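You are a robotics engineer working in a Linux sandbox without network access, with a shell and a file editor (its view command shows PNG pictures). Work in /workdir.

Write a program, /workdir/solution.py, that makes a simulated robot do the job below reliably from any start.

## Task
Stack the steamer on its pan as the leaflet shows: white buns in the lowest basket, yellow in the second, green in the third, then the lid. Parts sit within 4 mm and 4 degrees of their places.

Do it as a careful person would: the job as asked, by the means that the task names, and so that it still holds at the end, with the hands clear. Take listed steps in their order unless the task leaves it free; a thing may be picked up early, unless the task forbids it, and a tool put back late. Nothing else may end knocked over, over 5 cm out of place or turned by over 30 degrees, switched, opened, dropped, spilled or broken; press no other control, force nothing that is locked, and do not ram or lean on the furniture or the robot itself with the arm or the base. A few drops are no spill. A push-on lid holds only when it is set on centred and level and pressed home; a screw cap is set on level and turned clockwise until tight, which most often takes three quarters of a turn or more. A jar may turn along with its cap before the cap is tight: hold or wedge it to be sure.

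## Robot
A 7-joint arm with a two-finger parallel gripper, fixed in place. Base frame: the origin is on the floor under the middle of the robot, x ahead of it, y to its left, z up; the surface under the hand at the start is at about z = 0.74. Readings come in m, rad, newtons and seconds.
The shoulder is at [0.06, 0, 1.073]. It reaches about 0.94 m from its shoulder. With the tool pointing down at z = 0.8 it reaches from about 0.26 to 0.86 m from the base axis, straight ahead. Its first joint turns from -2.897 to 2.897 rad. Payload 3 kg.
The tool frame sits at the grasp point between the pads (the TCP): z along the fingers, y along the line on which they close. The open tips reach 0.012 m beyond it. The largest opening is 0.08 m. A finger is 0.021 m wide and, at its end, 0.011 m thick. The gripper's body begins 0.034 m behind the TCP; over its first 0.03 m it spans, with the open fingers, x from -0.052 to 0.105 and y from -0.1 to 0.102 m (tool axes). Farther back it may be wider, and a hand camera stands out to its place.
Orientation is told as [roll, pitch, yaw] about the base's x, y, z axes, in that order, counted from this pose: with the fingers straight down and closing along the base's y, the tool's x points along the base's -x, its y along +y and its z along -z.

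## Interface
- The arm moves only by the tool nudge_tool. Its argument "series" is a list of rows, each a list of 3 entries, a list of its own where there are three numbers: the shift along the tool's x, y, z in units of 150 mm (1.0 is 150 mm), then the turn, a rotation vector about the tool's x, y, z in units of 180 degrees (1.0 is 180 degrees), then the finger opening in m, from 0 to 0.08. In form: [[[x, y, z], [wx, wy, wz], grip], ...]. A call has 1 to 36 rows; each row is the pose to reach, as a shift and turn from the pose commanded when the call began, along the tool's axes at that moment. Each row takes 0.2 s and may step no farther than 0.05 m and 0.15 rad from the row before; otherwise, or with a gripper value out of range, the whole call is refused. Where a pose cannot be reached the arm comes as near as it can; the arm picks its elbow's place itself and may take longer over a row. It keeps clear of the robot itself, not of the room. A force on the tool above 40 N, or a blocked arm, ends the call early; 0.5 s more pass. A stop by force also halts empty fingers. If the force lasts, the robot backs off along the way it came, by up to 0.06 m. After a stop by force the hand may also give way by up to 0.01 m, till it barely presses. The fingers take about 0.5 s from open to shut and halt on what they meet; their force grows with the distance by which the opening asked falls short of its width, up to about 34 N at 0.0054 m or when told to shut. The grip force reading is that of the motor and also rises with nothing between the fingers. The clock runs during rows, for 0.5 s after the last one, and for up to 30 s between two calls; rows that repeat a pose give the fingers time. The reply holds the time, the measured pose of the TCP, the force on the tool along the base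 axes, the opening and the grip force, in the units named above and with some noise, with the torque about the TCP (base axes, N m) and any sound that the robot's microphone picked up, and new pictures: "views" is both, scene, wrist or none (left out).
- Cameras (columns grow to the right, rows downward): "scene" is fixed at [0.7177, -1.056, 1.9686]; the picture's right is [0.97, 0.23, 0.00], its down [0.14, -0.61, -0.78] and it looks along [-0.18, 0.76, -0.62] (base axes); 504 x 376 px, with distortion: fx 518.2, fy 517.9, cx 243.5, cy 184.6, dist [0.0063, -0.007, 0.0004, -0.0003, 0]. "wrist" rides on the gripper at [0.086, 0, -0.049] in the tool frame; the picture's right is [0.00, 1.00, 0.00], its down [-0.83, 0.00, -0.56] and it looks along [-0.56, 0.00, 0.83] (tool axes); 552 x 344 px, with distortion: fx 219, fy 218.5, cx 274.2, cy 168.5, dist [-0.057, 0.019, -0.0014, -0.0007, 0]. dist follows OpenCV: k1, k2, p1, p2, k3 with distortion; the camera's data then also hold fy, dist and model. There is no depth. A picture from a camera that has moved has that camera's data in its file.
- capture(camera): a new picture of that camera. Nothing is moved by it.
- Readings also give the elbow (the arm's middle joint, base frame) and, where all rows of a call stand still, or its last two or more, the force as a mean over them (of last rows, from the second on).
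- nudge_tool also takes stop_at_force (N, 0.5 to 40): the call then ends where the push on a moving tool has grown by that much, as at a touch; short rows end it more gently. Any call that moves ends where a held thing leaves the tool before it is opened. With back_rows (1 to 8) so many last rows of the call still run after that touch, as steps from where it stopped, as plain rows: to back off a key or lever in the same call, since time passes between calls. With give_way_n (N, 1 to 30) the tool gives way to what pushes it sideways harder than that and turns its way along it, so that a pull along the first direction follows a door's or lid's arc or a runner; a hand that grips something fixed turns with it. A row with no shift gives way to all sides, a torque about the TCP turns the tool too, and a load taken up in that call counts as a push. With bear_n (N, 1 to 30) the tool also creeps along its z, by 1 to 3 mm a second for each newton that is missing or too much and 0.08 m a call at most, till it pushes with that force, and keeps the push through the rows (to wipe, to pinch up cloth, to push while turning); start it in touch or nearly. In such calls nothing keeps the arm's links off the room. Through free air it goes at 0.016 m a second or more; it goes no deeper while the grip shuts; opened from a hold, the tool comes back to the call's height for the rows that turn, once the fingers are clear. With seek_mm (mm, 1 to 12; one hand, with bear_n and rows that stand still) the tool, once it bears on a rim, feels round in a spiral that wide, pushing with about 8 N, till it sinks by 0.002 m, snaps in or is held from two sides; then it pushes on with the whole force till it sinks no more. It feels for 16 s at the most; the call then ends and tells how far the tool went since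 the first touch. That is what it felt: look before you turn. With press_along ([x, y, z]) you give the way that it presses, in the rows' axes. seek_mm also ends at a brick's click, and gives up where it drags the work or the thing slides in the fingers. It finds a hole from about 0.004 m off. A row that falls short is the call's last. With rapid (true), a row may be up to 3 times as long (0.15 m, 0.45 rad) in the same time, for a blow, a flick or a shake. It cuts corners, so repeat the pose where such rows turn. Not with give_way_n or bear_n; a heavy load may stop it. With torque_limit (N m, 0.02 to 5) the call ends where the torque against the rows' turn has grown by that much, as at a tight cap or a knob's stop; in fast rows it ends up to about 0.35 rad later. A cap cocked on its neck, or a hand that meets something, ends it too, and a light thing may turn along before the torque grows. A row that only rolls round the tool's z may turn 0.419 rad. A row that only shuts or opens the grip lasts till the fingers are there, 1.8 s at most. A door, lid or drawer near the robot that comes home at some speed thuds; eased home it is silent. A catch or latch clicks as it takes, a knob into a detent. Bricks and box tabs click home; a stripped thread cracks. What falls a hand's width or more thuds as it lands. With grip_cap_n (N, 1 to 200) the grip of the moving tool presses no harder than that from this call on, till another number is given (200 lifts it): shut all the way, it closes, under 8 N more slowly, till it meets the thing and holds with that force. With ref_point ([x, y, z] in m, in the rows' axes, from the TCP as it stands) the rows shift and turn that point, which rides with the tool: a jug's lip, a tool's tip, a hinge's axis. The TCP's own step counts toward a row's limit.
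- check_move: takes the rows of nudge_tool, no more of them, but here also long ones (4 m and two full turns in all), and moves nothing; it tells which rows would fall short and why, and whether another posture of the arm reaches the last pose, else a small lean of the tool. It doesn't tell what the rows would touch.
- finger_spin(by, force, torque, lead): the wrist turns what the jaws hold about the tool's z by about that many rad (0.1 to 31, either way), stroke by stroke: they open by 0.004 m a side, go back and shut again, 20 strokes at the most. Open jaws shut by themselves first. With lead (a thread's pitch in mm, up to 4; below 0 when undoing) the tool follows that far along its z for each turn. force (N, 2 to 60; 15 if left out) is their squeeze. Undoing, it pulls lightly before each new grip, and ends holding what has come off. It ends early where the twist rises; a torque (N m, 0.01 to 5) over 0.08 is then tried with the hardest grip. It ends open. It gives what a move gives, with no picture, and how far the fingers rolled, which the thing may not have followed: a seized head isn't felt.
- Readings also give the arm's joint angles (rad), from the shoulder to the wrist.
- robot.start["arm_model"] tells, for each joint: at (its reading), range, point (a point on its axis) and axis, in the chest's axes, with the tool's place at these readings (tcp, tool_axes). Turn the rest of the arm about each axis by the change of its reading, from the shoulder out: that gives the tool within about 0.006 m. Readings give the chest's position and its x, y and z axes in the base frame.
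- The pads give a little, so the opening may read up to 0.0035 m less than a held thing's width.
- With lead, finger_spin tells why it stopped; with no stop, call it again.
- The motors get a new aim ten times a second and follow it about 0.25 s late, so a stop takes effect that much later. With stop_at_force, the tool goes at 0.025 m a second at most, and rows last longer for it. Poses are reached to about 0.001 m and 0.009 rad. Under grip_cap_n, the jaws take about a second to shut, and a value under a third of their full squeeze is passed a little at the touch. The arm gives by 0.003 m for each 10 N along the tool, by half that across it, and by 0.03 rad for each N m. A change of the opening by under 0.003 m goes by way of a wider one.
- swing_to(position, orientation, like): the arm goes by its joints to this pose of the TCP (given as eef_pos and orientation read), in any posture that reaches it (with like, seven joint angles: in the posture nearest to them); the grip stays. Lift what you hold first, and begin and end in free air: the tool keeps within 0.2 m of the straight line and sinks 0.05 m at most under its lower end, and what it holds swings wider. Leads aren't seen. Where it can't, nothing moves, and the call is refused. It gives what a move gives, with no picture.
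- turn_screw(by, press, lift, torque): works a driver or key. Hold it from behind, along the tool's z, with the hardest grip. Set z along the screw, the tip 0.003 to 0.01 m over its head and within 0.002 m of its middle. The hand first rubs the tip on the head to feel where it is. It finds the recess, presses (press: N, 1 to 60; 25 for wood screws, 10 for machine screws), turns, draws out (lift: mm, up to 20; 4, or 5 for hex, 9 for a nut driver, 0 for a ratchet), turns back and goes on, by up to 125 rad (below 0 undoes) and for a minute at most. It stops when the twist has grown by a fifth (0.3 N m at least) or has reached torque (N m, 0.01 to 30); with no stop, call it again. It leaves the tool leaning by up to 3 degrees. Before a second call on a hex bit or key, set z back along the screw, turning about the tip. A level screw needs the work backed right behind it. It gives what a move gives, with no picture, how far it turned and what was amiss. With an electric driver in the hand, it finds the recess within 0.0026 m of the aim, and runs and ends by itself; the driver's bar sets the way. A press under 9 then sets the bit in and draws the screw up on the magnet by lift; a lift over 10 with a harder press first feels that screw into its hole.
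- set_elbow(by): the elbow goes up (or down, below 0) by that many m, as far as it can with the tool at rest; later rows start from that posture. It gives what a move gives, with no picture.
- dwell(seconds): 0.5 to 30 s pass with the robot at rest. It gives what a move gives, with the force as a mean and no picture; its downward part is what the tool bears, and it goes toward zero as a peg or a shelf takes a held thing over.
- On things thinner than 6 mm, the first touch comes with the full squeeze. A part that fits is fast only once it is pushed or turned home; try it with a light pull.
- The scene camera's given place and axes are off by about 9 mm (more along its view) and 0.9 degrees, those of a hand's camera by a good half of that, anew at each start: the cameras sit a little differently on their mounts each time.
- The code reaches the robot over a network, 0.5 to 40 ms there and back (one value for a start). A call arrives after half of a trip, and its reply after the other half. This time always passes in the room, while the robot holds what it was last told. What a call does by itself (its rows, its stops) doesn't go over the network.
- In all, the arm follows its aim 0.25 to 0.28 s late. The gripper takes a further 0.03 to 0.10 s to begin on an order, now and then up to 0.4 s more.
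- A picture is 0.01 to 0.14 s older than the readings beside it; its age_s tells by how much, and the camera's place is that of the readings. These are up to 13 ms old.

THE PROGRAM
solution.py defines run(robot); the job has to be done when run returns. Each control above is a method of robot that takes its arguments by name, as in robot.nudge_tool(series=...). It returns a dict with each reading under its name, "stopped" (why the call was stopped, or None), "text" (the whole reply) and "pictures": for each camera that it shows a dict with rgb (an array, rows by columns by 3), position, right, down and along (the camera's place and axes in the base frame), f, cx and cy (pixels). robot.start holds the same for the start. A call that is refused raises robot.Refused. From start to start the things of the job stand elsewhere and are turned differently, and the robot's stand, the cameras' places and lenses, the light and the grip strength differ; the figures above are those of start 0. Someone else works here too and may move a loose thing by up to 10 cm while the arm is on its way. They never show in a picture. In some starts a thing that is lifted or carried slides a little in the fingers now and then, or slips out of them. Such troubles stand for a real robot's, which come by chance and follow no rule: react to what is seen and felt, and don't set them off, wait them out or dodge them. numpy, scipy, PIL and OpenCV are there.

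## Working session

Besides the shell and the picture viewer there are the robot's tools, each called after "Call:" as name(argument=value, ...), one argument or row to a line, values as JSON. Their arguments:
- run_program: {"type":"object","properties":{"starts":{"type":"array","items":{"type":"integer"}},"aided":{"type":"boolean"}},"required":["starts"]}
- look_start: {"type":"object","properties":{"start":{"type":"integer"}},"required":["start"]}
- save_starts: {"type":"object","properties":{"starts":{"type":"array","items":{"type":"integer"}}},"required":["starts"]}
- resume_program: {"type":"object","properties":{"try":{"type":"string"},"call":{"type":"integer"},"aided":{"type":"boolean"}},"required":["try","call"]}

Start 0 reads:
t: 0.0
eef_pos: [0.4138, 0.3686, 1.0065]
orientation: [0.0, 0.0, 0.0]
contact_force: [-0.4, -0.6, -0.3]
wrist_torque: [0.0, -0.01, -0.01]
grip_width: 0.0799
grip_force: 0.1
joint angles: [0.803, -0.03, 0.002, 2.283, 0.0, 0.89, 0.806]
elbow: [0.1102, 0.0517, 1.3879]
chest position: [-0.0, -0.0001, 1.0731]
chest axes: [[1.0, 0.0, 0.0], [0.0, 1.0, 0.0], [0.0, 0.0, 1.0]]
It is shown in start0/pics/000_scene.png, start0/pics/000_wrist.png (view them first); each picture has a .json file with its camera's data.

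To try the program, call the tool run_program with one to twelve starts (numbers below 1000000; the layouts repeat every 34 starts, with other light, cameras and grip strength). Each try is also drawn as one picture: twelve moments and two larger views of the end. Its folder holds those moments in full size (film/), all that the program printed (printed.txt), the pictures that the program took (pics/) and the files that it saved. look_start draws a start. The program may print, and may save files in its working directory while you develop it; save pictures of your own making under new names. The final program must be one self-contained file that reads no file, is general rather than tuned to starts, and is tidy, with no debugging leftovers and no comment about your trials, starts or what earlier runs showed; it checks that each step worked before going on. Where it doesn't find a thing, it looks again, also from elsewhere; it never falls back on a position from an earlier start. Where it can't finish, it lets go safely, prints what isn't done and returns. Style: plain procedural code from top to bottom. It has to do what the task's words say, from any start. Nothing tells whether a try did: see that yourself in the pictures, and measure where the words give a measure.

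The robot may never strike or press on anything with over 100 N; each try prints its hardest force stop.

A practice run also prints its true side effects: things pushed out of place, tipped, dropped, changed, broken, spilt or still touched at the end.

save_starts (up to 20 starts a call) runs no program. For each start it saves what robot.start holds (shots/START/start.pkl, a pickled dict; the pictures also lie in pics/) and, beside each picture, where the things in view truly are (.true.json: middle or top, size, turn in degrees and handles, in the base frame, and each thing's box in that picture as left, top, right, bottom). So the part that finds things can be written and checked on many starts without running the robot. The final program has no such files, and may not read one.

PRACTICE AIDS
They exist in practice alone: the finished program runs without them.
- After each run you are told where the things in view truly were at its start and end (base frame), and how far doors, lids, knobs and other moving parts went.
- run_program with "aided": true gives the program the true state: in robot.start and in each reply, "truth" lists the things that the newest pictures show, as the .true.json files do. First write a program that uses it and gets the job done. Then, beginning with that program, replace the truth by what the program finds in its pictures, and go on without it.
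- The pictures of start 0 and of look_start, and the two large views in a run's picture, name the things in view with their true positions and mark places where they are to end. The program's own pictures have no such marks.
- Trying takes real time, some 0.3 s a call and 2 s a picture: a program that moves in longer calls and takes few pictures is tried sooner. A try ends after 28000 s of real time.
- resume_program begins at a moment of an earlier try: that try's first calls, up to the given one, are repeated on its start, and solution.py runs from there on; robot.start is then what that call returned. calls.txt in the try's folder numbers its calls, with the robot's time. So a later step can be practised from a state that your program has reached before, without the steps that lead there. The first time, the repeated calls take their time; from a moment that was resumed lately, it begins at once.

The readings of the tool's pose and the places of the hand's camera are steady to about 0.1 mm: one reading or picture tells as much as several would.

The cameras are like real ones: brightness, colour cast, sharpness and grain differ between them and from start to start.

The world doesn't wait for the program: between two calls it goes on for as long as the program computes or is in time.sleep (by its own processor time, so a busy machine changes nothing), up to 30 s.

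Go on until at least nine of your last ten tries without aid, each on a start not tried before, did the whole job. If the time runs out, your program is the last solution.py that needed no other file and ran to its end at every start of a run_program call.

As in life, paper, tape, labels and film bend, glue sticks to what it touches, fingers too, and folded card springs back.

```bash
cd /workdir; ls -laR . | head -50; cat start0/pics/*.json; nproc; python3 -V
```

```text
.:
total 16
drwxr-xr-x  4 agent agent 4096 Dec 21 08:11 .
drwxr-xr-x 22 root  root  4096 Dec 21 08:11 ..
drwxr-xr-x  2 agent agent 4096 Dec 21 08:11 pics
drwxr-xr-x  3 agent agent 4096 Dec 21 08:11 start0

./pics:
total 8
drwxr-xr-x 2 agent agent 4096 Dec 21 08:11 .
drwxr-xr-x 4 agent agent 4096 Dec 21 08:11 ..

./start0:
total 12
drwxr-xr-x 3 agent agent 4096 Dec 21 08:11 .
drwxr-xr-x 4 agent agent 4096 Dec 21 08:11 ..
drwxr-xr-x 2 agent agent 4096 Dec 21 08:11 pics

./start0/pics:
total 560
drwxr-xr-x 2 agent agent   4096 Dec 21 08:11 .
drwxr-xr-x 3 agent agent   4096 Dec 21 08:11 ..
-rw-r--r-- 1 agent agent    272 Jan  1  1970 000_scene.json
-rw-r--r-- 1 agent agent 281223 Jan  1  1970 000_scene.png
-rw-r--r-- 1 agent agent    269 Jan  1  1970 000_wrist.json
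-rw-r--r-- 1 agent agent 271459 Jan  1  1970 000_wrist.png
{"position": [0.7177, -1.056, 1.9686], "right": [0.973, 0.2308, 0.0], "down": [0.1441, -0.6076, -0.7811], "along": [-0.1803, 0.76, -0.6244], "f": 518.2, "cx": 243.5, "cy": 184.6, "fy": 517.9, "dist": [0.0063, -0.007, 0.0004, -0.0003, 0], "model": "radial", "age_s": 0.052}{"position": [0.3279, 0.3702, 1.0555], "right": [0.0, 1.0, -0.0006], "down": [0.828, 0.0003, 0.5607], "along": [0.5607, -0.0005, -0.828], "f": 219.0, "cx": 274.2, "cy": 168.5, "fy": 218.5, "dist": [-0.057, 0.019, -0.0014, -0.0007, 0], "model": "radial", "age_s": 0.042}2
Python 3.13.15
```

View /workdir/start0/pics/000_scene.png

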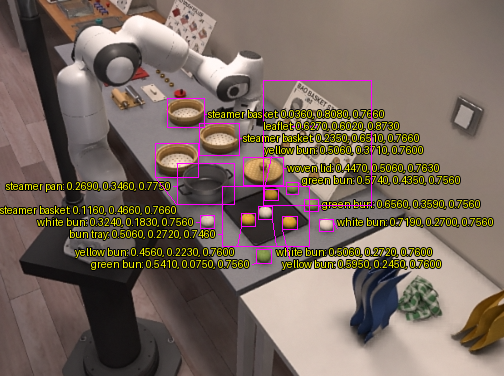

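View /workdir/start0/pics/000_wrist.png

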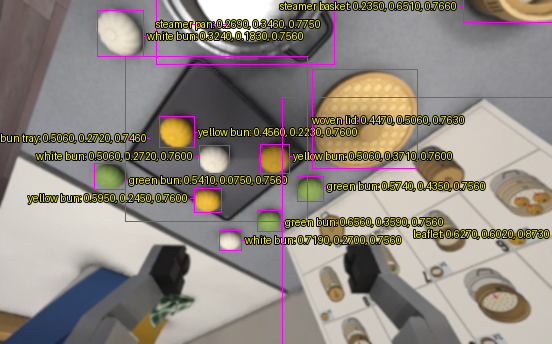

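Call:
save_starts(
  starts=[0,1,2,3,4,5,6,7,8,9,10,11,12,13,14,15,16,17,18,19],
)

```text
shots/0: start.pkl, pics/000_scene.true.json, pics/000_wrist.true.json
shots/1: start.pkl, pics/000_scene.true.json, pics/000_wrist.true.json
shots/2: start.pkl, pics/000_scene.true.json, pics/000_wrist.true.json
shots/3: start.pkl, pics/000_scene.true.json, pics/000_wrist.true.json
shots/4: start.pkl, pics/000_scene.true.json, pics/000_wrist.true.json
shots/5: start.pkl, pics/000_scene.true.json, pics/000_wrist.true.json
shots/6: start.pkl, pics/000_scene.true.json, pics/000_wrist.true.json
shots/7: start.pkl, pics/000_scene.true.json, pics/000_wrist.true.json
shots/8: start.pkl, pics/000_scene.true.json, pics/000_wrist.true.json
shots/9: start.pkl, pics/000_scene.true.json, pics/000_wrist.true.json
shots/10: start.pkl, pics/000_scene.true.json, pics/000_wrist.true.json
shots/11: start.pkl, pics/000_scene.true.json, pics/000_wrist.true.json
shots/12: start.pkl, pics/000_scene.true.json, pics/000_wrist.true.json
shots/13: start.pkl, pics/000_scene.true.json, pics/000_wrist.true.json
shots/14: start.pkl, pics/000_scene.true.json, pics/000_wrist.true.json
shots/15: start.pkl, pics/000_scene.true.json, pics/000_wrist.true.json
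shots/16: start.pkl, pics/000_scene.true.json, pics/000_wrist.true.json
shots/17: start.pkl, pics/000_scene.true.json, pics/000_wrist.true.json
shots/18: start.pkl, pics/000_scene.true.json, pics/000_wrist.true.json
shots/19: start.pkl, pics/000_scene.true.json, pics/000_wrist.true.json
```

Call:
look_start(
  start=1,
)

```text
t: 0.0
eef_pos: [0.4753, -0.0981, 1.0125]
orientation: [0.0, 0.0, 0.0]
contact_force: [0.3, -0.5, -0.2]
wrist_torque: [-0.01, -0.03, -0.04]
grip_width: 0.0801
grip_force: 0.0
joint angles: [0.007, -0.295, -0.236, 2.545, -0.087, 0.887, -0.164]
elbow: [0.0472, -0.0166, 1.3981]
chest position: [0.0, -0.0001, 1.0729]
chest axes: [[1.0, 0.0, 0.0], [0.0, 1.0, 0.0], [0.0, 0.0, 1.0]]
pictures: runs/002_start1/pics/000_scene.png, runs/002_start1/pics/000_wrist.png
```

Call:
save_starts(
  starts=[20,21,22,23,24,25,26,27,28,29,30,31,32,33],
)

```text
shots/20: start.pkl, pics/000_scene.true.json, pics/000_wrist.true.json
shots/21: start.pkl, pics/000_scene.true.json, pics/000_wrist.true.json
shots/22: start.pkl, pics/000_scene.true.json, pics/000_wrist.true.json
shots/23: start.pkl, pics/000_scene.true.json, pics/000_wrist.true.json
shots/24: start.pkl, pics/000_scene.true.json, pics/000_wrist.true.json
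shots/25: start.pkl, pics/000_scene.true.json, pics/000_wrist.true.json
shots/26: start.pkl, pics/000_scene.true.json, pics/000_wrist.true.json
shots/27: start.pkl, pics/000_scene.true.json, pics/000_wrist.true.json
shots/28: start.pkl, pics/000_scene.true.json, pics/000_wrist.true.json
shots/29: start.pkl, pics/000_scene.true.json, pics/000_wrist.true.json
shots/30: start.pkl, pics/000_scene.true.json, pics/000_wrist.true.json
shots/31: start.pkl, pics/000_scene.true.json, pics/000_wrist.true.json
shots/32: start.pkl, pics/000_scene.true.json, pics/000_wrist.true.json
shots/33: start.pkl, pics/000_scene.true.json, pics/000_wrist.true.json
```

```bash
cd /workdir; ls -R shots/0; cat shots/0/pics/000_scene.true.json; echo; python3 -c "
import pickle
d=pickle.load(open('shots/0/start.pkl','rb'))
for k,v in d.items():
    if k=='pictures':
        for c,p in v.items():
            print(c,{a:(b if a!='rgb' else b.shape) for a,b in p.items()})
    else: print(k,v)
"; pip list 2>/dev/null
```

```text
shots/0:
pics
start.pkl

shots/0/pics:
000_scene.json
000_scene.png
000_scene.true.json
000_wrist.json
000_wrist.png
000_wrist.true.json
{"time_s": 0.0, "things": [{"name": "steamer pan", "centre": [0.269, 0.346, 0.775], "size": [0.163, 0.219, 0.07], "yaw": -43.0, "tilt": 0, "foot_top_z": [0.74, 0.81], "box": [177, 163, 234, 204]}, {"name": "steamer basket", "centre": [0.116, 0.466, 0.766], "size": [0.163, 0.163, 0.052], "yaw": -42.0, "tilt": 0, "foot_top_z": [0.74, 0.792], "box": [155, 143, 198, 177]}, {"name": "white bun", "centre": [0.324, 0.183, 0.756], "size": [0.049, 0.049, 0.032], "yaw": -174.0, "tilt": 0, "foot_top_z": [0.74, 0.772], "box": [200, 215, 214, 228]}, {"name": "white bun", "centre": [0.506, 0.272, 0.76], "size": [0.049, 0.049, 0.032], "yaw": 5.0, "tilt": 0,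 "foot_top_z": [0.744, 0.776], "box": [258, 206, 272, 219]}, {"name": "white bun", "centre": [0.719, 0.27, 0.756], "size": [0.049, 0.049, 0.032], "yaw": 92.0, "tilt": 0, "foot_top_z": [0.74, 0.772], "box": [319, 219, 333, 231]}, {"name": "steamer basket", "centre": [0.036, 0.808, 0.766], "size": [0.163, 0.163, 0.052], "yaw": 87.0, "tilt": 0, "foot_top_z": [0.74, 0.792], "box": [167, 98, 204, 127]}, {"name": "yellow bun", "centre": [0.456, 0.223, 0.76], "size": [0.049, 0.049, 0.032], "yaw": -28.0, "tilt": 0, "foot_top_z": [0.744, 0.776], "box": [241, 213, 255, 226]}, {"name": "yellow bun", "centre": [0.595, 0.245, 0.76], "size": [0.049, 0.049, 0.032], "yaw": 63.0, "tilt": 0, "foot_top_z": [0.744, 0.776], "box": [282, 216, 297, 229]}, {"name": "yellow bun", "centre": [0.506, 0.371, 0.76], "size": [0.049, 0.049, 0.032], "yaw": 72.0, "tilt": 0, "foot_top_z": [0.744, 0.776], "box": [264, 189, 278, 200]}, {"name": "steamer basket", "centre": [0.235, 0.651, 0.766], "size": [0.163, 0.163, 0.052], "yaw": 57.0, "tilt": 0, "foot_top_z": [0.74, 0.792], "box": [199, 123, 239, 155]}, {"name": "green bun", "centre": [0.541, 0.075, 0.756], "size": [0.049, 0.049, 0.032], "yaw": -87.0, "tilt": 0, "foot_top_z": [0.74, 0.772], "box": [256, 249, 271, 263]}, {"name": "green bun", "centre": [0.574, 0.435, 0.756], "size": [0.049, 0.049, 0.032], "yaw": 57.0, "tilt": 0, "foot_top_z": [0.74, 0.772], "box": [286, 182, 298, 194]}, {"name": "green bun", "centre": [0.656, 0.359, 0.756], "size": [0.049, 0.049, 0.032], "yaw": -66.0, "tilt": 0, "foot_top_z": [0.74, 0.772], "box": [304, 199, 318, 211]}, {"name": "woven lid", "centre": [0.447, 0.506, 0.763], "size": [0.15, 0.15, 0.046], "yaw": -44.0, "tilt": 0, "foot_top_z": [0.74, 0.786], "box": [243, 157, 283, 185]}, {"name": "bun tray", "centre": [0.506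, 0.272, 0.746], "size": [0.225, 0.225, 0.012], "yaw": -45.0, "tilt": 0, "foot_top_z": [0.74, 0.752], "box": [222, 186, 309, 246]}, {"name": "leaflet", "centre": [0.627, 0.602, 0.873], "size": [0.42, 0.193, 0.265], "yaw": -45.0, "tilt": 0, "foot_top_z": [0.74, 1.005], "box": [263, 80, 371, 205]}]}
stopped None
text t: 0.0
eef_pos: [0.4138, 0.3686, 1.0065]
orientation: [0.0, 0.0, 0.0]
contact_force: [-0.4, -0.6, -0.3]
wrist_torque: [0.0, -0.01, -0.01]
grip_width: 0.0799
grip_force: 0.1
joint angles: [0.803, -0.03, 0.002, 2.283, 0.0, 0.89, 0.806]
elbow: [0.1102, 0.0517, 1.3879]
chest position: [-0.0, -0.0001, 1.0731]
chest axes: [[1.0, 0.0, 0.0], [0.0, 1.0, 0.0], [0.0, 0.0, 1.0]]
t 0.0
eef_pos [0.4138, 0.3686, 1.0065]
orientation [0.0, 0.0, 0.0]
contact_force [-0.4, -0.6, -0.3]
wrist_torque [0.0, -0.01, -0.01]
grip_width 0.0799
grip_force 0.1
joint angles [0.803, -0.03, 0.002, 2.283, 0.0, 0.89, 0.806]
elbow [0.1102, 0.0517, 1.3879]
chest position [-0.0, -0.0001, 1.0731]
chest axes [[1.0, 0.0, 0.0], [0.0, 1.0, 0.0], [0.0, 0.0, 1.0]]
scene {'position': array([ 0.7177, -1.056 ,  1.9686]), 'right': array([0.973 , 0.2308, 0.    ]), 'down': array([ 0.1441, -0.6076, -0.7811]), 'along': array([-0.1803,  0.76  , -0.6244]), 'f': 518.2, 'cx': 243.5, 'cy': 184.6, 'fy': 517.9, 'dist': array([ 0.0063, -0.007 ,  0.0004, -0.0003,  0.    ]), 'model': 'radial', 'age_s': 0.052, 'rgb': (376, 504, 3)}
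wrist {'position': array([0.3279, 0.3702, 1.0555]), 'right': array([ 0.e+00,  1.e+00, -6.e-04]), 'down': array([8.280e-01, 3.000e-04, 5.607e-01]), 'along': array([ 5.607e-01, -5.000e-04, -8.280e-01]), 'f': 219.0, 'cx': 274.2, 'cy': 168.5, 'fy': 218.5, 'dist': array([-0.057 ,  0.019 , -0.0014, -0.0007,  0.    ]), 'model': 'radial', 'age_s': 0.042, 'rgb': (344, 552, 3)}
arm_model {'at': [0.8032, -0.03054, 0.00244, 2.28254, 0.0, 0.88977, 0.80564], 'range': [[-2.86234, 2.86234], [-1.72788, 1.72788], [-2.86234, 2.86234], [0.10472, 3.03687], [-2.86234, 2.86234], [-0.57596, 3.12414], [-3.64774, 2.07694]], 'point': [[0.06, 0.0, 0.0], [0.06, 0.0, 0.0], [0.0533, -0.0069, 0.3159], [0.1104, 0.0525, 0.3184], [0.353, 0.3052, 0.1406], [0.353, 0.3052, 0.1406], [0.4139, 0.3686, 0.0336]], 'axis': [[0.0, 0.0, 1.0], [-0.7196, 0.6943, 0.0], [-0.0212, -0.022, 0.9995], [-0.7213, 0.6926, -0.0001], [0.538, 0.5603, -0.6298], [-0.7213, 0.6926, 0.0], [-0.0001, -0.0002, -1.0]], 'slides': [False, False, False, False, False, False, False], 'tcp': [0.4139, 0.3686, -0.0664], 'tool_axes': [[-1.0, -0.0001, 0.0001], [-0.0001, 1.0, -0.0002], [-0.0001, -0.0002, -1.0]]}
```

View /workdir/runs/002_start1/pics/000_scene.png

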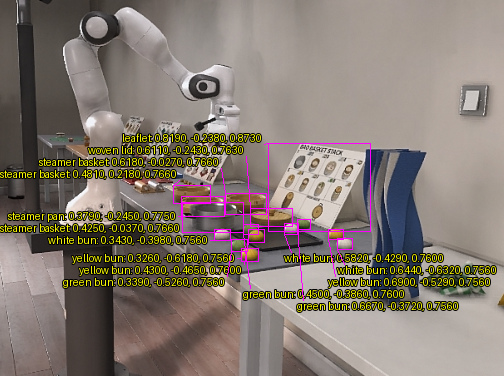

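View /workdir/runs/002_start1/pics/000_wrist.png

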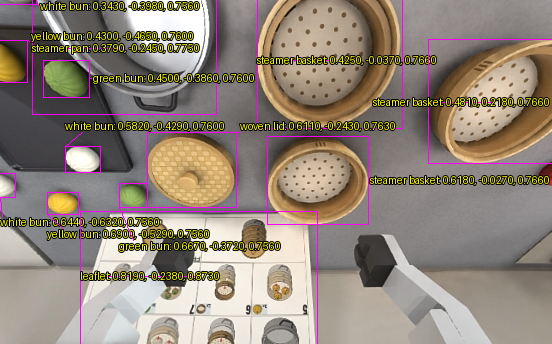

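```bash
cd /workdir; mkdir -p tmp; cat > tmp/mont.py <<'E'
import pickle,cv2,numpy as np,json
for cam in ['scene','wrist']:
  for g in range(0,34,12):
    ims=[]
    for s in range(g,min(g+12,34)):
        d=pickle.load(open(f'shots/{s}/start.pkl','rb'))
        im=d['pictures'][cam]['rgb'][:,:,::-1].copy()
        cv2.putText(im,str(s),(5,20),0,0.7,(0,255,255),2)
        ims.append(im)
    print(set(i.shape for i in ims))
    while len(ims)<12: ims.append(ims[0]*0)
    cv2.imwrite(f'tmp/m_{cam}_{g}.png',np.vstack([np.hstack(ims[i:i+3]) for i in range(0,12,3)]))
for s in range(34):
    d=pickle.load(open(f'shots/{s}/start.pkl','rb'))
    t=json.load(open(f'shots/{s}/pics/000_scene.true.json'))['things']
    t2=json.load(open(f'shots/{s}/pics/000_wrist.true.json'))['things']
    for x in t2:
        if not any(y['centre']==x['centre'] for y in t): t.append(x)
    from collections import Counter
    print(s,d['eef_pos'],d['orientation'],d['chest position'],d['pictures']['scene']['position'],dict(Counter(x['name'] for x in t)).values())
    print('    ',[(x['name'][-6:],x['centre'][:2],x['size'],x['yaw']) for x in t if x['name'] in('steamer pan','woven lid','leaflet')], [x['size'] for x in t if 'basket' in x['name']][:1],[x['size'] for x in t if x['name'].endswith('bun')][:1])
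E
python3 tmp/mont.py
```

```text
{(376, 504, 3)}
{(376, 504, 3)}
{(376, 504, 3)}
{(344, 552, 3)}
{(344, 552, 3)}
{(344, 552, 3)}
0 [0.4138, 0.3686, 1.0065] [0.0, 0.0, 0.0] [-0.0, -0.0001, 1.0731] [ 0.7177 -1.056   1.9686] dict_values([1, 3, 3, 3, 3, 1, 1, 1])
     [('er pan', [0.269, 0.346], [0.163, 0.219, 0.07], -43.0), ('en lid', [0.447, 0.506], [0.15, 0.15, 0.046], -44.0), ('eaflet', [0.627, 0.602], [0.42, 0.193, 0.265], -45.0)] [[0.163, 0.163, 0.052]] [[0.049, 0.049, 0.032]]
1 [0.4753, -0.0981, 1.0125] [0.0, 0.0, 0.0] [0.0, -0.0001, 1.0729] [-0.3352 -1.8521  1.1746] dict_values([1, 3, 3, 3, 3, 1, 1])
     [('er pan', [0.379, -0.245], [0.163, 0.219, 0.07], -95.0), ('en lid', [0.611, -0.243], [0.15, 0.15, 0.046], -89.0), ('eaflet', [0.819, -0.238], [0.42, 0.193, 0.265], -89.0)] [[0.163, 0.163, 0.052]] [[0.049, 0.049, 0.032]]
2 [0.4307, 0.1597, 1.0508] [0.0, 0.0, 0.0] [-0.0, 0.0, 1.073] [ 1.8302 -0.1817  1.3752] dict_values([1, 3, 3, 3, 3, 1])
     [('er pan', [0.292, 0.384], [0.163, 0.219, 0.07], -1.0), ('en lid', [0.301, 0.602], [0.15, 0.15, 0.046], -8.0)] [[0.163, 0.163, 0.052]] [[0.049, 0.049, 0.032]]
3 [0.4334, 0.2171, 1.0906] [-0.002, 0.0, 0.0] [-0.0, 0.0002, 1.073] [ 0.5551 -1.556   1.9393] dict_values([1, 3, 3, 3, 3, 1, 1])
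     [('er pan', [0.41, 0.297], [0.163, 0.219, 0.07], -45.0), ('en lid', [0.569, 0.433], [0.15, 0.15, 0.046], -35.0)] [[0.163, 0.163, 0.052]] [[0.049, 0.049, 0.032]]
4 [0.3649, 0.4247, 1.0474] [0.0, 0.0, 0.0] [-0.0, -0.0001, 1.0729] [ 1.747  -0.0523  1.3981] dict_values([1, 3, 3, 3, 3, 1, 1])
     [('er pan', [0.29, 0.383], [0.163, 0.219, 0.07], -2.0), ('en lid', [0.269, 0.604], [0.15, 0.15, 0.046], -7.0)] [[0.163, 0.163, 0.052]] [[0.049, 0.049, 0.032]]
5 [0.5306, 0.0603, 1.0971] [0.0, 0.0, 0.0] [-0.0, -0.0001, 1.0729] [-0.2441 -2.1639  2.0388] dict_values([1, 3, 3, 3, 3, 1, 1])
     [('er pan', [0.445, 0.191], [0.163, 0.219, 0.07], -45.0), ('en lid', [0.606, 0.344], [0.15, 0.15, 0.046], -47.0)] [[0.163, 0.163, 0.052]] [[0.049, 0.049, 0.032]]
6 [0.4749, 0.2, 1.0795] [0.0, 0.0, 0.0] [0.0001, 0.0001, 1.073] [ 1.0874 -1.1825  1.671 ] dict_values([1, 3, 3, 3, 3, 1, 1])
     [('er pan', [0.438, 0.164], [0.163, 0.219, 0.07], -51.0), ('en lid', [0.583, 0.33], [0.15, 0.15, 0.046], -46.0)] [[0.163, 0.163, 0.052]] [[0.049, 0.049, 0.032]]
7 [0.1702, 0.3765, 1.0096] [0.0, 0.0, 0.0] [0.0002, 0.0001, 1.0729] [ 0.3803 -1.2311  2.162 ] dict_values([1, 3, 3, 3, 3, 1, 1])
     [('er pan', [0.21, 0.443], [0.163, 0.219, 0.07], -46.0), ('en lid', [0.361, 0.596], [0.15, 0.15, 0.046], -40.0)] [[0.163, 0.163, 0.052]] [[0.049, 0.049, 0.032]]
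8 [-0.0788, 0.4755, 1.0222] [0.0, 0.0, 0.0] [0.0, -0.0, 1.073] [ 1.745  -0.671   1.7432] dict_values([1, 3, 3, 3, 3, 1])
     [('er pan', [0.23, 0.4], [0.163, 0.219, 0.07], 0.0), ('en lid', [0.228, 0.61], [0.15, 0.15, 0.046], 0.0)] [[0.163, 0.163, 0.052]] [[0.049, 0.049, 0.032]]
9 [0.3859, 0.1595, 1.041] [0.0, 0.0, -0.002] [-0.0002, 0.0001, 1.0729] [ 1.528  -0.2536  2.072 ] dict_values([1, 3, 3, 3, 3, 1])
     [('er pan', [0.29, 0.399], [0.163, 0.219, 0.07], -5.0), ('en lid', [0.282, 0.617], [0.15, 0.15, 0.046], 0.0)] [[0.163, 0.163, 0.052]] [[0.049, 0.049, 0.032]]
10 [0.4315, 0.3568, 1.014] [0.0, 0.0, 0.0] [0.0002, -0.0, 1.073] [ 0.8515 -0.848   1.7334] dict_values([1, 3, 3, 3, 3, 1, 1, 1])
     [('er pan', [0.188, 0.425], [0.163, 0.219, 0.07], -46.0), ('en lid', [0.351, 0.584], [0.15, 0.15, 0.046], -44.0), ('eaflet', [0.516, 0.726], [0.42, 0.193, 0.265], -44.0)] [[0.163, 0.163, 0.052]] [[0.049, 0.049, 0.032]]
11 [0.4159, 0.1189, 1.106] [0.0, 0.0, 0.0] [-0.0001, 0.0, 1.073] [ 1.4585 -0.4604  2.246 ] dict_values([1, 3, 3, 3, 3, 1])
     [('er pan', [0.291, 0.39], [0.163, 0.219, 0.07], -1.0), ('en lid', [0.293, 0.596], [0.15, 0.15, 0.046], 2.0)] [[0.163, 0.163, 0.052]] [[0.049, 0.049, 0.032]]
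12 [0.436, 0.2425, 1.0571] [0.0, 0.0, -0.002] [0.0, 0.0001, 1.073] [ 1.833  -0.524   1.4315] dict_values([1, 3, 3, 3, 3, 1, 1])
     [('er pan', [0.233, 0.386], [0.163, 0.219, 0.07], 3.0), ('en lid', [0.227, 0.609], [0.15, 0.15, 0.046], -6.0)] [[0.163, 0.163, 0.052]] [[0.049, 0.049, 0.032]]
13 [0.1708, 0.4863, 1.0595] [0.0, 0.0, 0.0] [-0.0001, -0.0001, 1.073] [ 0.8062 -1.7395  1.7526] dict_values([1, 3, 3, 3, 3, 1])
     [('er pan', [0.284, 0.374], [0.163, 0.219, 0.07], -44.0), ('en lid', [0.423, 0.521], [0.15, 0.15, 0.046], -44.0)] [[0.163, 0.163, 0.052]] [[0.049, 0.049, 0.032]]
14 [0.3905, 0.2879, 1.0833] [0.0, 0.0, 0.0] [0.0, 0.0002, 1.0731] [1.1063 0.0036 2.3066] dict_values([1, 3, 2, 3, 3, 1, 1])
     [('er pan', [0.18, 0.45], [0.163, 0.219, 0.07], 0.0), ('en lid', [0.2, 0.657], [0.15, 0.15, 0.046], -3.0)] [[0.163, 0.163, 0.052]] [[0.049, 0.049, 0.032]]
15 [0.3911, -0.2871, 1.0428] [0.0, 0.0, 0.0] [-0.0002, 0.0001, 1.073] [-1.9859 -1.1714  2.0817] dict_values([1, 3, 3, 3, 3, 1, 1])
     [('er pan', [0.38, -0.193], [0.163, 0.219, 0.07], -86.0), ('en lid', [0.605, -0.207], [0.15, 0.15, 0.046], 178.0)] [[0.163, 0.163, 0.052]] [[0.049, 0.049, 0.032]]
16 [0.4073, 0.2632, 1.068] [0.0, 0.0, 0.0] [-0.0001, -0.0, 1.0729] [ 0.1481 -1.637   1.9221] dict_values([1, 3, 2, 3, 3, 1, 1])
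     [('er pan', [0.19, 0.433], [0.163, 0.219, 0.07], -44.0), ('en lid', [0.356, 0.592], [0.15, 0.15, 0.046], -53.0)] [[0.163, 0.163, 0.052]] [[0.049, 0.049, 0.032]]
17 [0.3582, 0.4304, 1.0354] [0.0, 0.0, 0.0] [-0.0, 0.0, 1.073] [ 1.4633 -1.0453  2.2185] dict_values([1, 3, 3, 3, 3, 1, 1])
     [('er pan', [0.244, 0.457], [0.163, 0.219, 0.07], -2.0), ('en lid', [0.244, 0.681], [0.15, 0.15, 0.046], 2.0)] [[0.163, 0.163, 0.052]] [[0.049, 0.049, 0.032]]
18 [0.0083, 0.4966, 1.1037] [0.0, 0.0, 0.0] [0.0001, 0.0, 1.073] [ 1.756  -0.1753  1.5622] dict_values([1, 3, 3, 3, 3, 1])
     [('er pan', [0.289, 0.38], [0.163, 0.219, 0.07], 3.0), ('en lid', [0.282, 0.61], [0.15, 0.15, 0.046], 6.0)] [[0.163, 0.163, 0.052]] [[0.049, 0.049, 0.032]]
19 [0.5139, -0.0652, 1.0787] [0.0, 0.0, 0.0] [-0.0, 0.0001, 1.0731] [-0.2566 -1.3587  2.2096] dict_values([1, 3, 3, 3, 3, 1])
     [('er pan', [0.387, -0.19], [0.163, 0.219, 0.07], -87.0), ('en lid', [0.606, -0.184], [0.15, 0.15, 0.046], -92.0)] [[0.163, 0.163, 0.052]] [[0.049, 0.049, 0.032]]
20 [0.3162, 0.4082, 1.0218] [0.0, 0.0, 0.0] [0.0002, -0.0001, 1.073] [ 1.1576 -1.1919  1.5414] dict_values([1, 3, 3, 3, 3, 1])
     [('er pan', [0.495, 0.158], [0.163, 0.219, 0.07], -43.0), ('en lid', [0.636, 0.308], [0.15, 0.15, 0.046], -45.0)] [[0.163, 0.163, 0.052]] [[0.049, 0.049, 0.032]]
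21 [0.3973, 0.2787, 1.0718] [0.0, 0.0, 0.0] [0.0, -0.0002, 1.0731] [ 0.882  -0.935   1.9275] dict_values([1, 3, 3, 3, 3, 1, 1])
     [('er pan', [0.339, 0.368], [0.163, 0.219, 0.07], -45.0), ('en lid', [0.515, 0.512], [0.15, 0.15, 0.046], -45.0)] [[0.163, 0.163, 0.052]] [[0.049, 0.049, 0.032]]
22 [0.1807, 0.4995, 1.0798] [0.0, 0.0, 0.0] [0.0001, 0.0001, 1.0729] [ 0.8243 -0.9512  1.9266] dict_values([1, 3, 3, 3, 3, 1])
     [('er pan', [0.339, 0.438], [0.163, 0.219, 0.07], -45.0), ('en lid', [0.51, 0.578], [0.15, 0.15, 0.046], -47.0)] [[0.163, 0.163, 0.052]] [[0.049, 0.049, 0.032]]
23 [-0.1018, 0.4381, 1.0913] [0.0, 0.0, 0.0] [-0.0002, 0.0, 1.0729] [ 1.8381 -0.6823  1.169 ] dict_values([1, 3, 3, 3, 3, 1])
     [('er pan', [0.23, 0.45], [0.163, 0.219, 0.07], 0.0), ('en lid', [0.224, 0.661], [0.15, 0.15, 0.046], -3.0)] [[0.163, 0.163, 0.052]] [[0.049, 0.049, 0.032]]
24 [0.1001, 0.5161, 1.0531] [0.0, 0.0, 0.0] [-0.0002, 0.0001, 1.0731] [ 0.7892 -1.2325  2.25  ] dict_values([1, 3, 3, 3, 3, 1])
     [('er pan', [0.201, 0.427], [0.163, 0.219, 0.07], -49.0), ('en lid', [0.355, 0.582], [0.15, 0.15, 0.046], -53.0)] [[0.163, 0.163, 0.052]] [[0.049, 0.049, 0.032]]
25 [0.3762, -0.3369, 1.0407] [0.0, 0.0, 0.0] [-0.0, 0.0001, 1.0728] [-0.732  -1.4319  2.2071] dict_values([1, 3, 3, 3, 3, 1, 1])
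     [('er pan', [0.424, -0.179], [0.163, 0.219, 0.07], -91.0), ('en lid', [0.677, -0.182], [0.15, 0.15, 0.046], -89.0)] [[0.163, 0.163, 0.052]] [[0.049, 0.049, 0.032]]
26 [0.1157, 0.5204, 1.0154] [0.002, 0.0, 0.0] [0.0, 0.0001, 1.0727] [ 1.849  -0.6409  1.4706] dict_values([1, 3, 3, 3, 3, 1, 1, 1])
     [('er pan', [0.238, 0.402], [0.163, 0.219, 0.07], 4.0), ('en lid', [0.229, 0.614], [0.15, 0.15, 0.046], 5.0), ('eaflet', [0.278, 0.825], [0.42, 0.193, 0.265], -2.0)] [[0.163, 0.163, 0.052]] [[0.049, 0.049, 0.032]]
27 [0.3385, 0.4457, 1.0849] [0.0, 0.0, 0.0] [0.0001, -0.0001, 1.073] [ 1.516  -0.2362  2.0332] dict_values([1, 3, 3, 3, 3, 1, 1])
     [('er pan', [0.23, 0.4], [0.163, 0.219, 0.07], 0.0), ('en lid', [0.232, 0.625], [0.15, 0.15, 0.046], 6.0)] [[0.163, 0.163, 0.052]] [[0.049, 0.049, 0.032]]
28 [0.1829, 0.356, 1.049] [0.0, 0.0, 0.0] [-0.0001, -0.0, 1.073] [ 0.975  -0.98    1.6477] dict_values([1, 3, 3, 3, 3, 1])
     [('er pan', [0.35, 0.447], [0.163, 0.219, 0.07], -44.0), ('en lid', [0.498, 0.591], [0.15, 0.15, 0.046], -47.0)] [[0.163, 0.163, 0.052]] [[0.049, 0.049, 0.032]]
29 [-0.0175, 0.4978, 1.0615] [0.0, 0.0, 0.0] [0.0, -0.0, 1.0729] [ 0.81   -1.3463  1.2789] dict_values([1, 3, 3, 3, 3, 1])
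     [('er pan', [0.28, 0.425], [0.163, 0.219, 0.07], -45.0), ('en lid', [0.428, 0.584], [0.15, 0.15, 0.046], -55.0)] [[0.163, 0.163, 0.052]] [[0.049, 0.049, 0.032]]
30 [0.4909, 0.0337, 1.0115] [0.0, 0.0, 0.0] [-0.0, -0.0, 1.0731] [-1.0294 -1.9303  2.2623] dict_values([1, 3, 3, 3, 3, 1, 1])
     [('er pan', [0.419, 0.36], [0.163, 0.219, 0.07], -43.0), ('en lid', [0.566, 0.511], [0.15, 0.15, 0.046], -40.0)] [[0.163, 0.163, 0.052]] [[0.049, 0.049, 0.032]]
31 [0.3796, -0.1404, 1.0475] [0.0, 0.0, 0.0] [-0.0, 0.0002, 1.0731] [ 1.3257 -1.3308  1.2045] dict_values([1, 3, 3, 3, 3, 1])
     [('er pan', [0.552, 0.085], [0.163, 0.219, 0.07], -45.0), ('en lid', [0.706, 0.237], [0.15, 0.15, 0.046], -45.0)] [[0.163, 0.163, 0.052]] [[0.049, 0.049, 0.032]]
32 [0.2745, 0.3583, 1.0156] [0.0, 0.0, 0.0] [0.0001, -0.0001, 1.073] [ 2.1136 -0.6285  1.8038] dict_values([1, 3, 3, 3, 3, 1, 1])
     [('er pan', [0.235, 0.401], [0.163, 0.219, 0.07], -180.0), ('en lid', [0.229, 0.615], [0.15, 0.15, 0.046], -6.0)] [[0.163, 0.163, 0.052]] [[0.049, 0.049, 0.032]]
33 [0.4108, 0.2582, 1.0725] [0.0, 0.0, 0.0] [0.0, -0.0, 1.073] [ 1.171  -1.352   1.5137] dict_values([1, 3, 3, 3, 3, 1, 1])
     [('er pan', [0.342, 0.414], [0.163, 0.219, 0.07], -48.0), ('en lid', [0.476, 0.576], [0.15, 0.15, 0.046], -47.0)] [[0.163, 0.163, 0.052]] [[0.049, 0.049, 0.032]]
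```

View /workdir/tmp/m_scene_0.png

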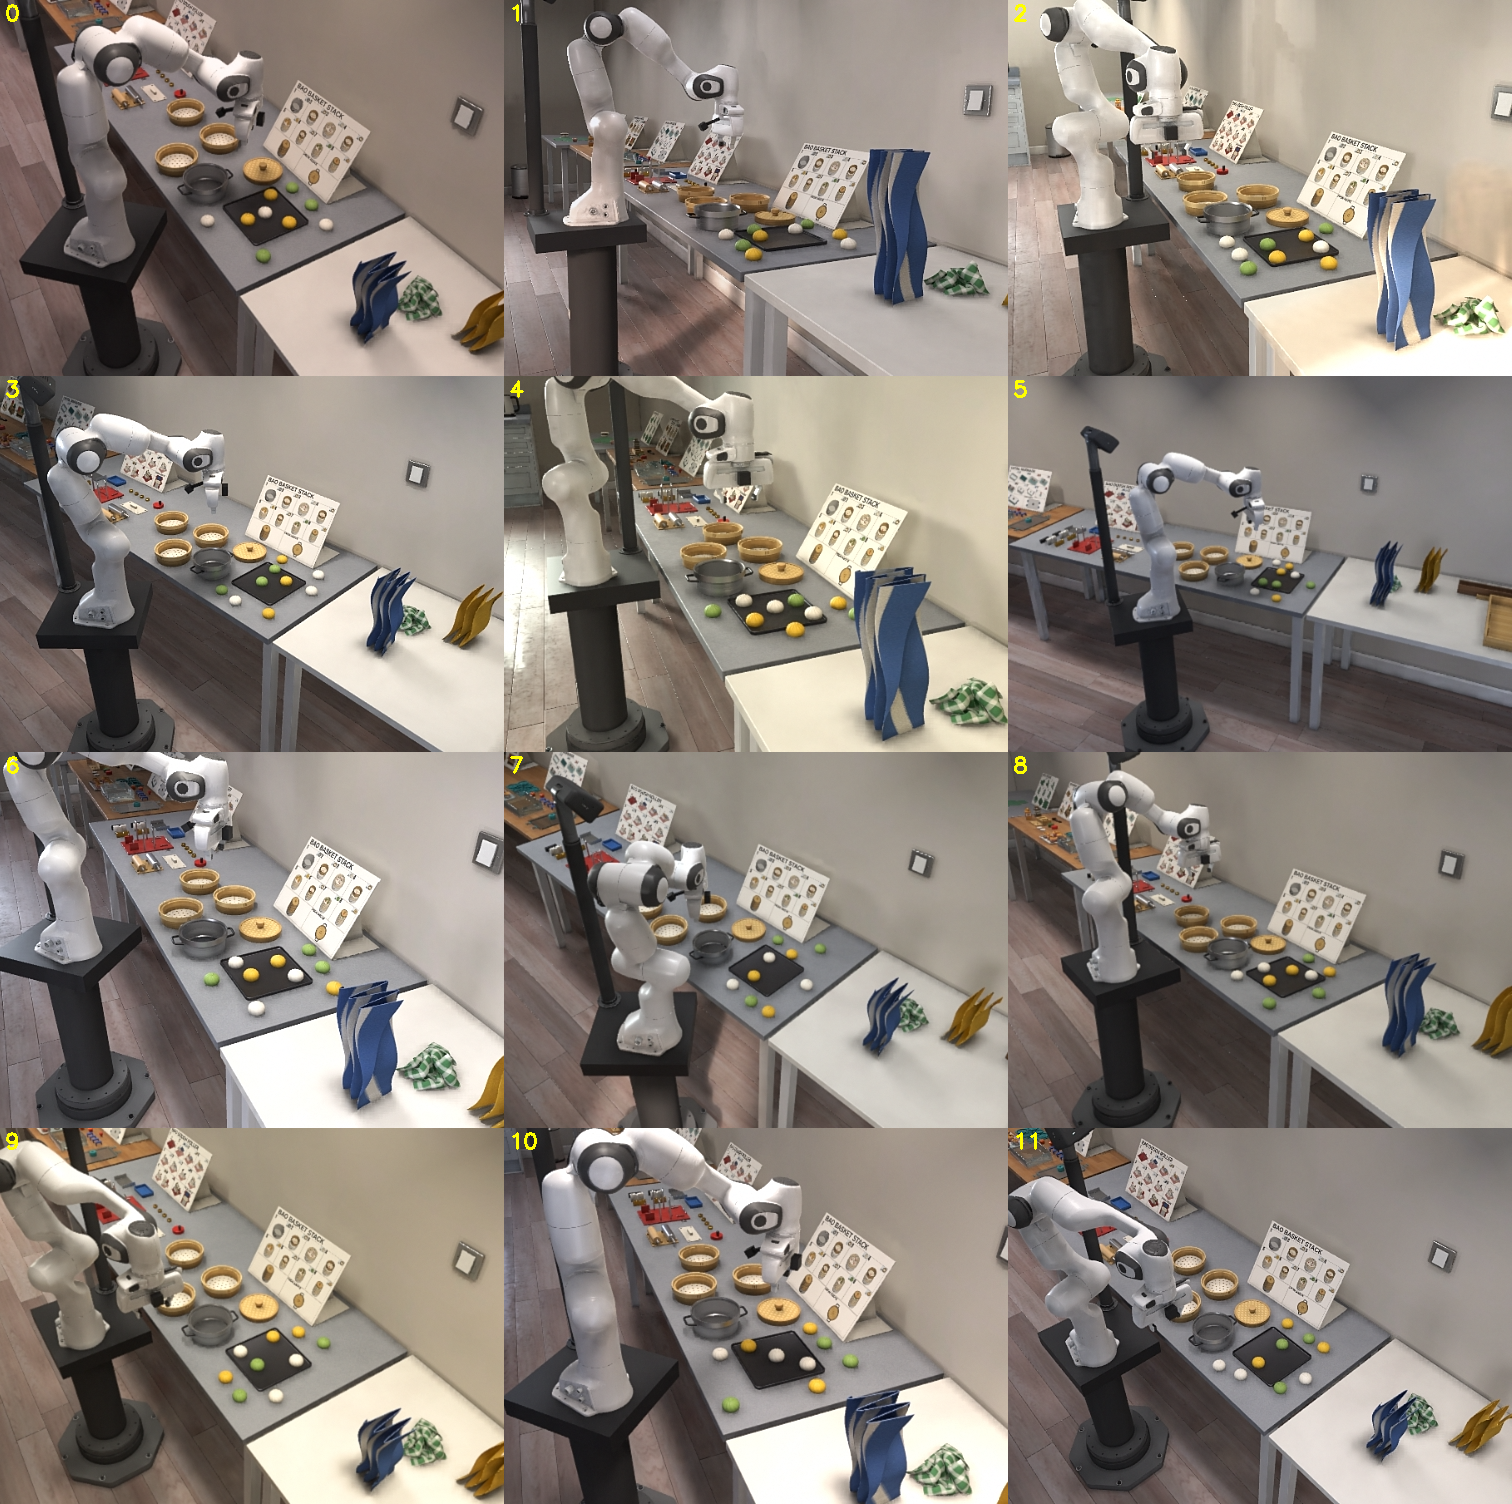

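View /workdir/tmp/m_wrist_0.png

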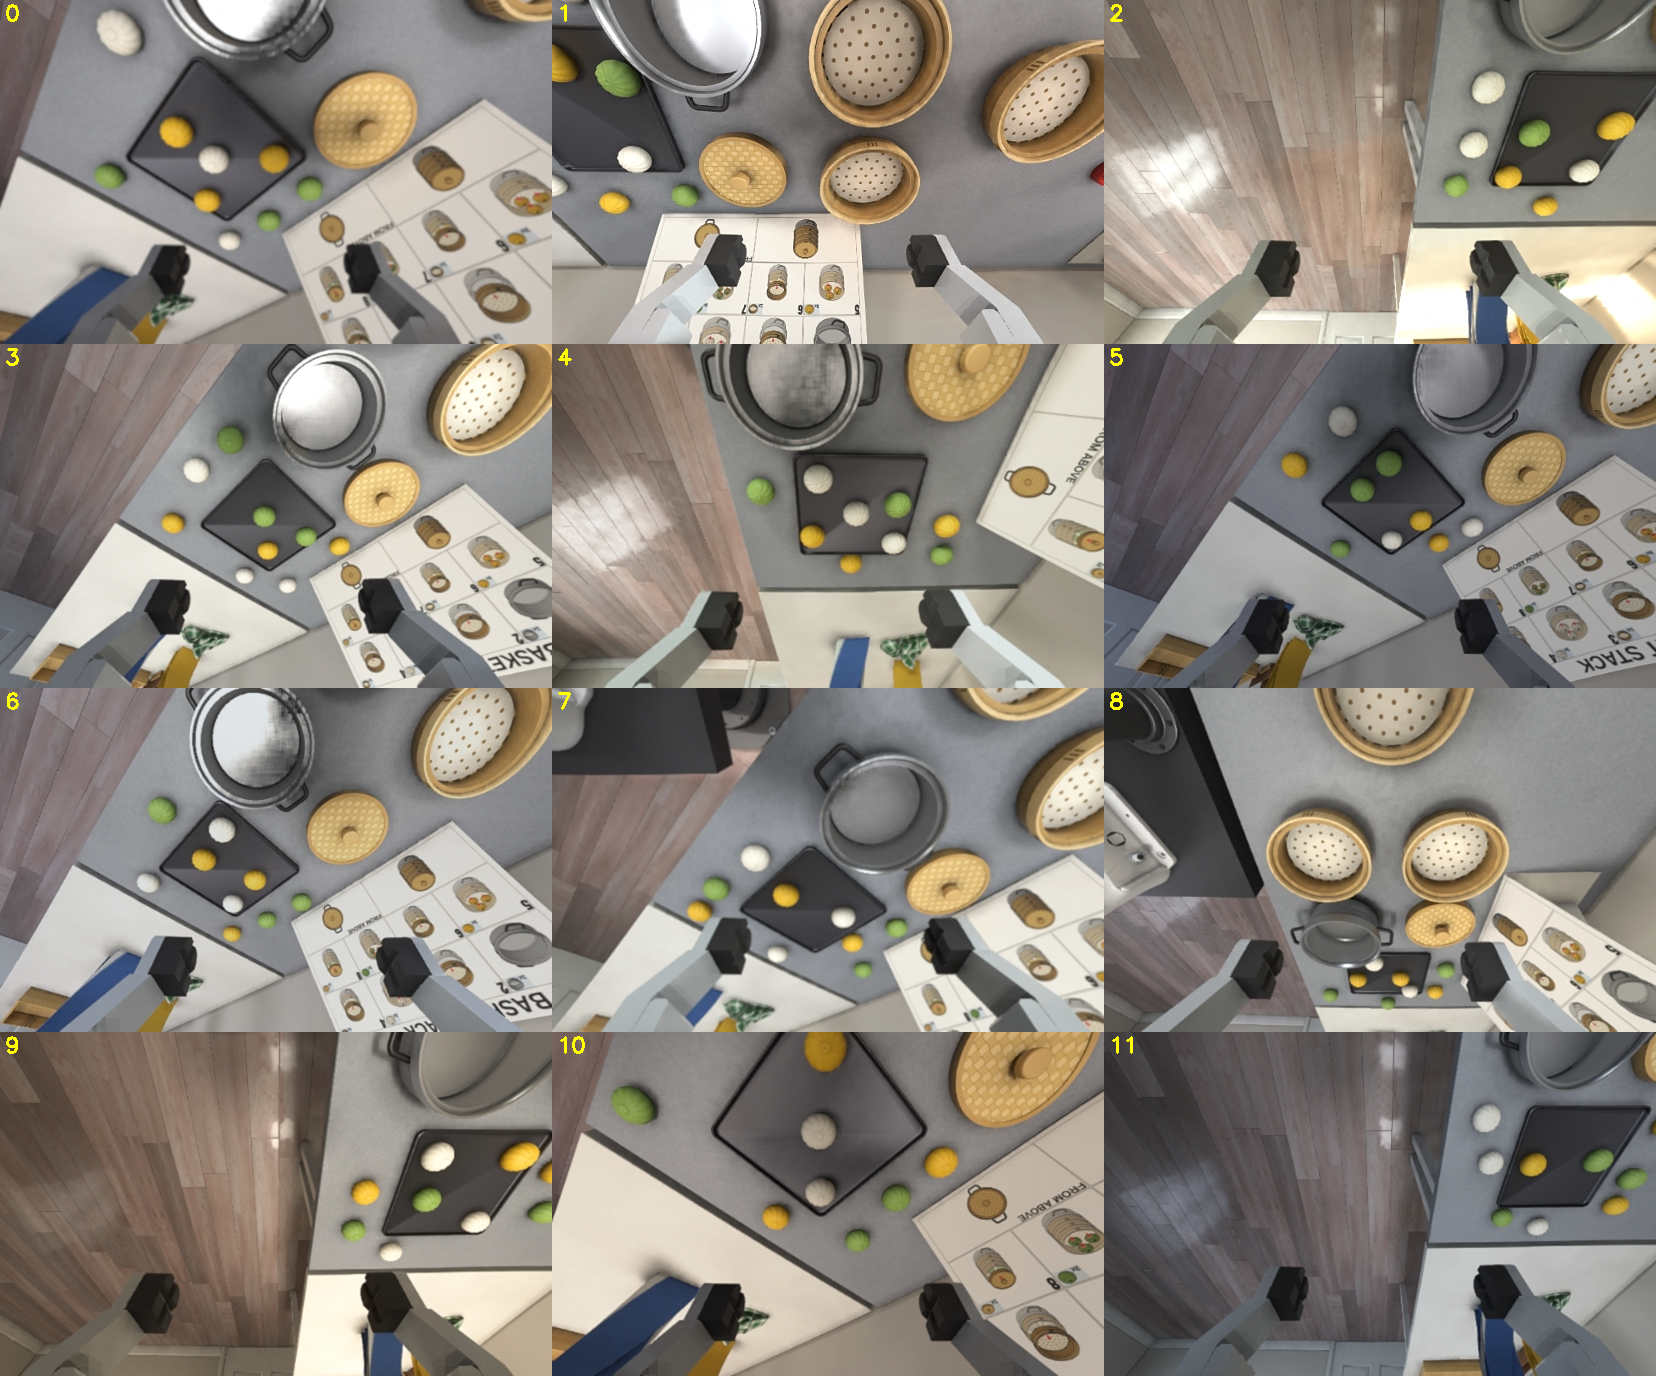

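```bash
cd /workdir; cat > lib0.py <<'E'
import numpy as np, cv2, pickle
from scipy.spatial.transform import Rotation as Rot
R0=np.diag([-1.,1.,-1.])
CAM_P=np.array([0.086,0,-0.049]); CAM_R=np.array([[0,1,0],[-0.828,0,-0.5607],[-0.5607,0,0.828]]).T
S={}
def rot_of(r): return Rot.from_euler('xyz',r['orientation']).as_matrix()@R0
def upd(r):
    S['r']=r; S['p']=np.array(r['eef_pos']); S['R']=rot_of(r); return r
def Rz(a): return Rot.from_euler('z',a).as_matrix()
def down(yaw,tilt=0): return Rz(yaw)@R0@Rot.from_euler('y',tilt).as_matrix()
def move(robot,p,R=None,g=None,step=0.04,hold=0,**kw):
    p=np.array(p,float)
    if R is None: R=S['R']
    if g is None: g=S['g']
    S['g']=g
    while True:
        d=S['R'].T@(p-S['p']); w=Rot.from_matrix(S['R'].T@R).as_rotvec()
        n=max(1,int(np.ceil(max(np.linalg.norm(d)/step,np.linalg.norm(w)/0.14))))
        m=min(n,36-hold)
        rows=[[list(d*(i+1)/n/0.15),list(w*(i+1)/n/np.pi),g] for i in range(m)]
        rows+=[rows[-1]]*hold
        r=upd(robot.nudge_tool(series=rows,**kw))
        if m==n or r['stopped']: break
    if r['stopped']: print('STOP',r['stopped'])
    return r
def campose(c,R): return np.array(c)-R@CAM_P
def snap(robot,name,cam='wrist'):
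    r=robot.capture(camera=cam)
    pic=r['pictures'][cam]
    pickle.dump(dict(pic=pic,p=S['p'],R=S['R'],truth=r.get('truth')),open(name+'.pkl','wb'))
    return pic
E
cat lib0.py > solution.py; cat >> solution.py <<'E'
def run(robot):
    upd(robot.start); S['g']=0.08
    print(robot.start['truth'])
    T=robot.start['truth']
    T=T['things'] if isinstance(T,dict) else T
    # leaflet
    k=0
    # camera looks along +x tilted down; 
    for (cy,cz,cx) in [(-0.238,1.0,0.60),(-0.13,1.01,0.70),(-0.238,1.01,0.70),(-0.345,1.01,0.70),(-0.345,0.93,0.65),(-0.238,0.93,0.65),(-0.13,0.93,0.65)]:
        R=down(0,-0.45)
        a=R@CAM_R[:,2]; print(a)
        c=np.array([cx,cy,cz])
        p=campose(c,R)
        print(p)
        r=move(robot,p,R); print(r['text'])
        snap(robot,f'l{k}'); k+=1
        break
E
```

```text
(no output)
```

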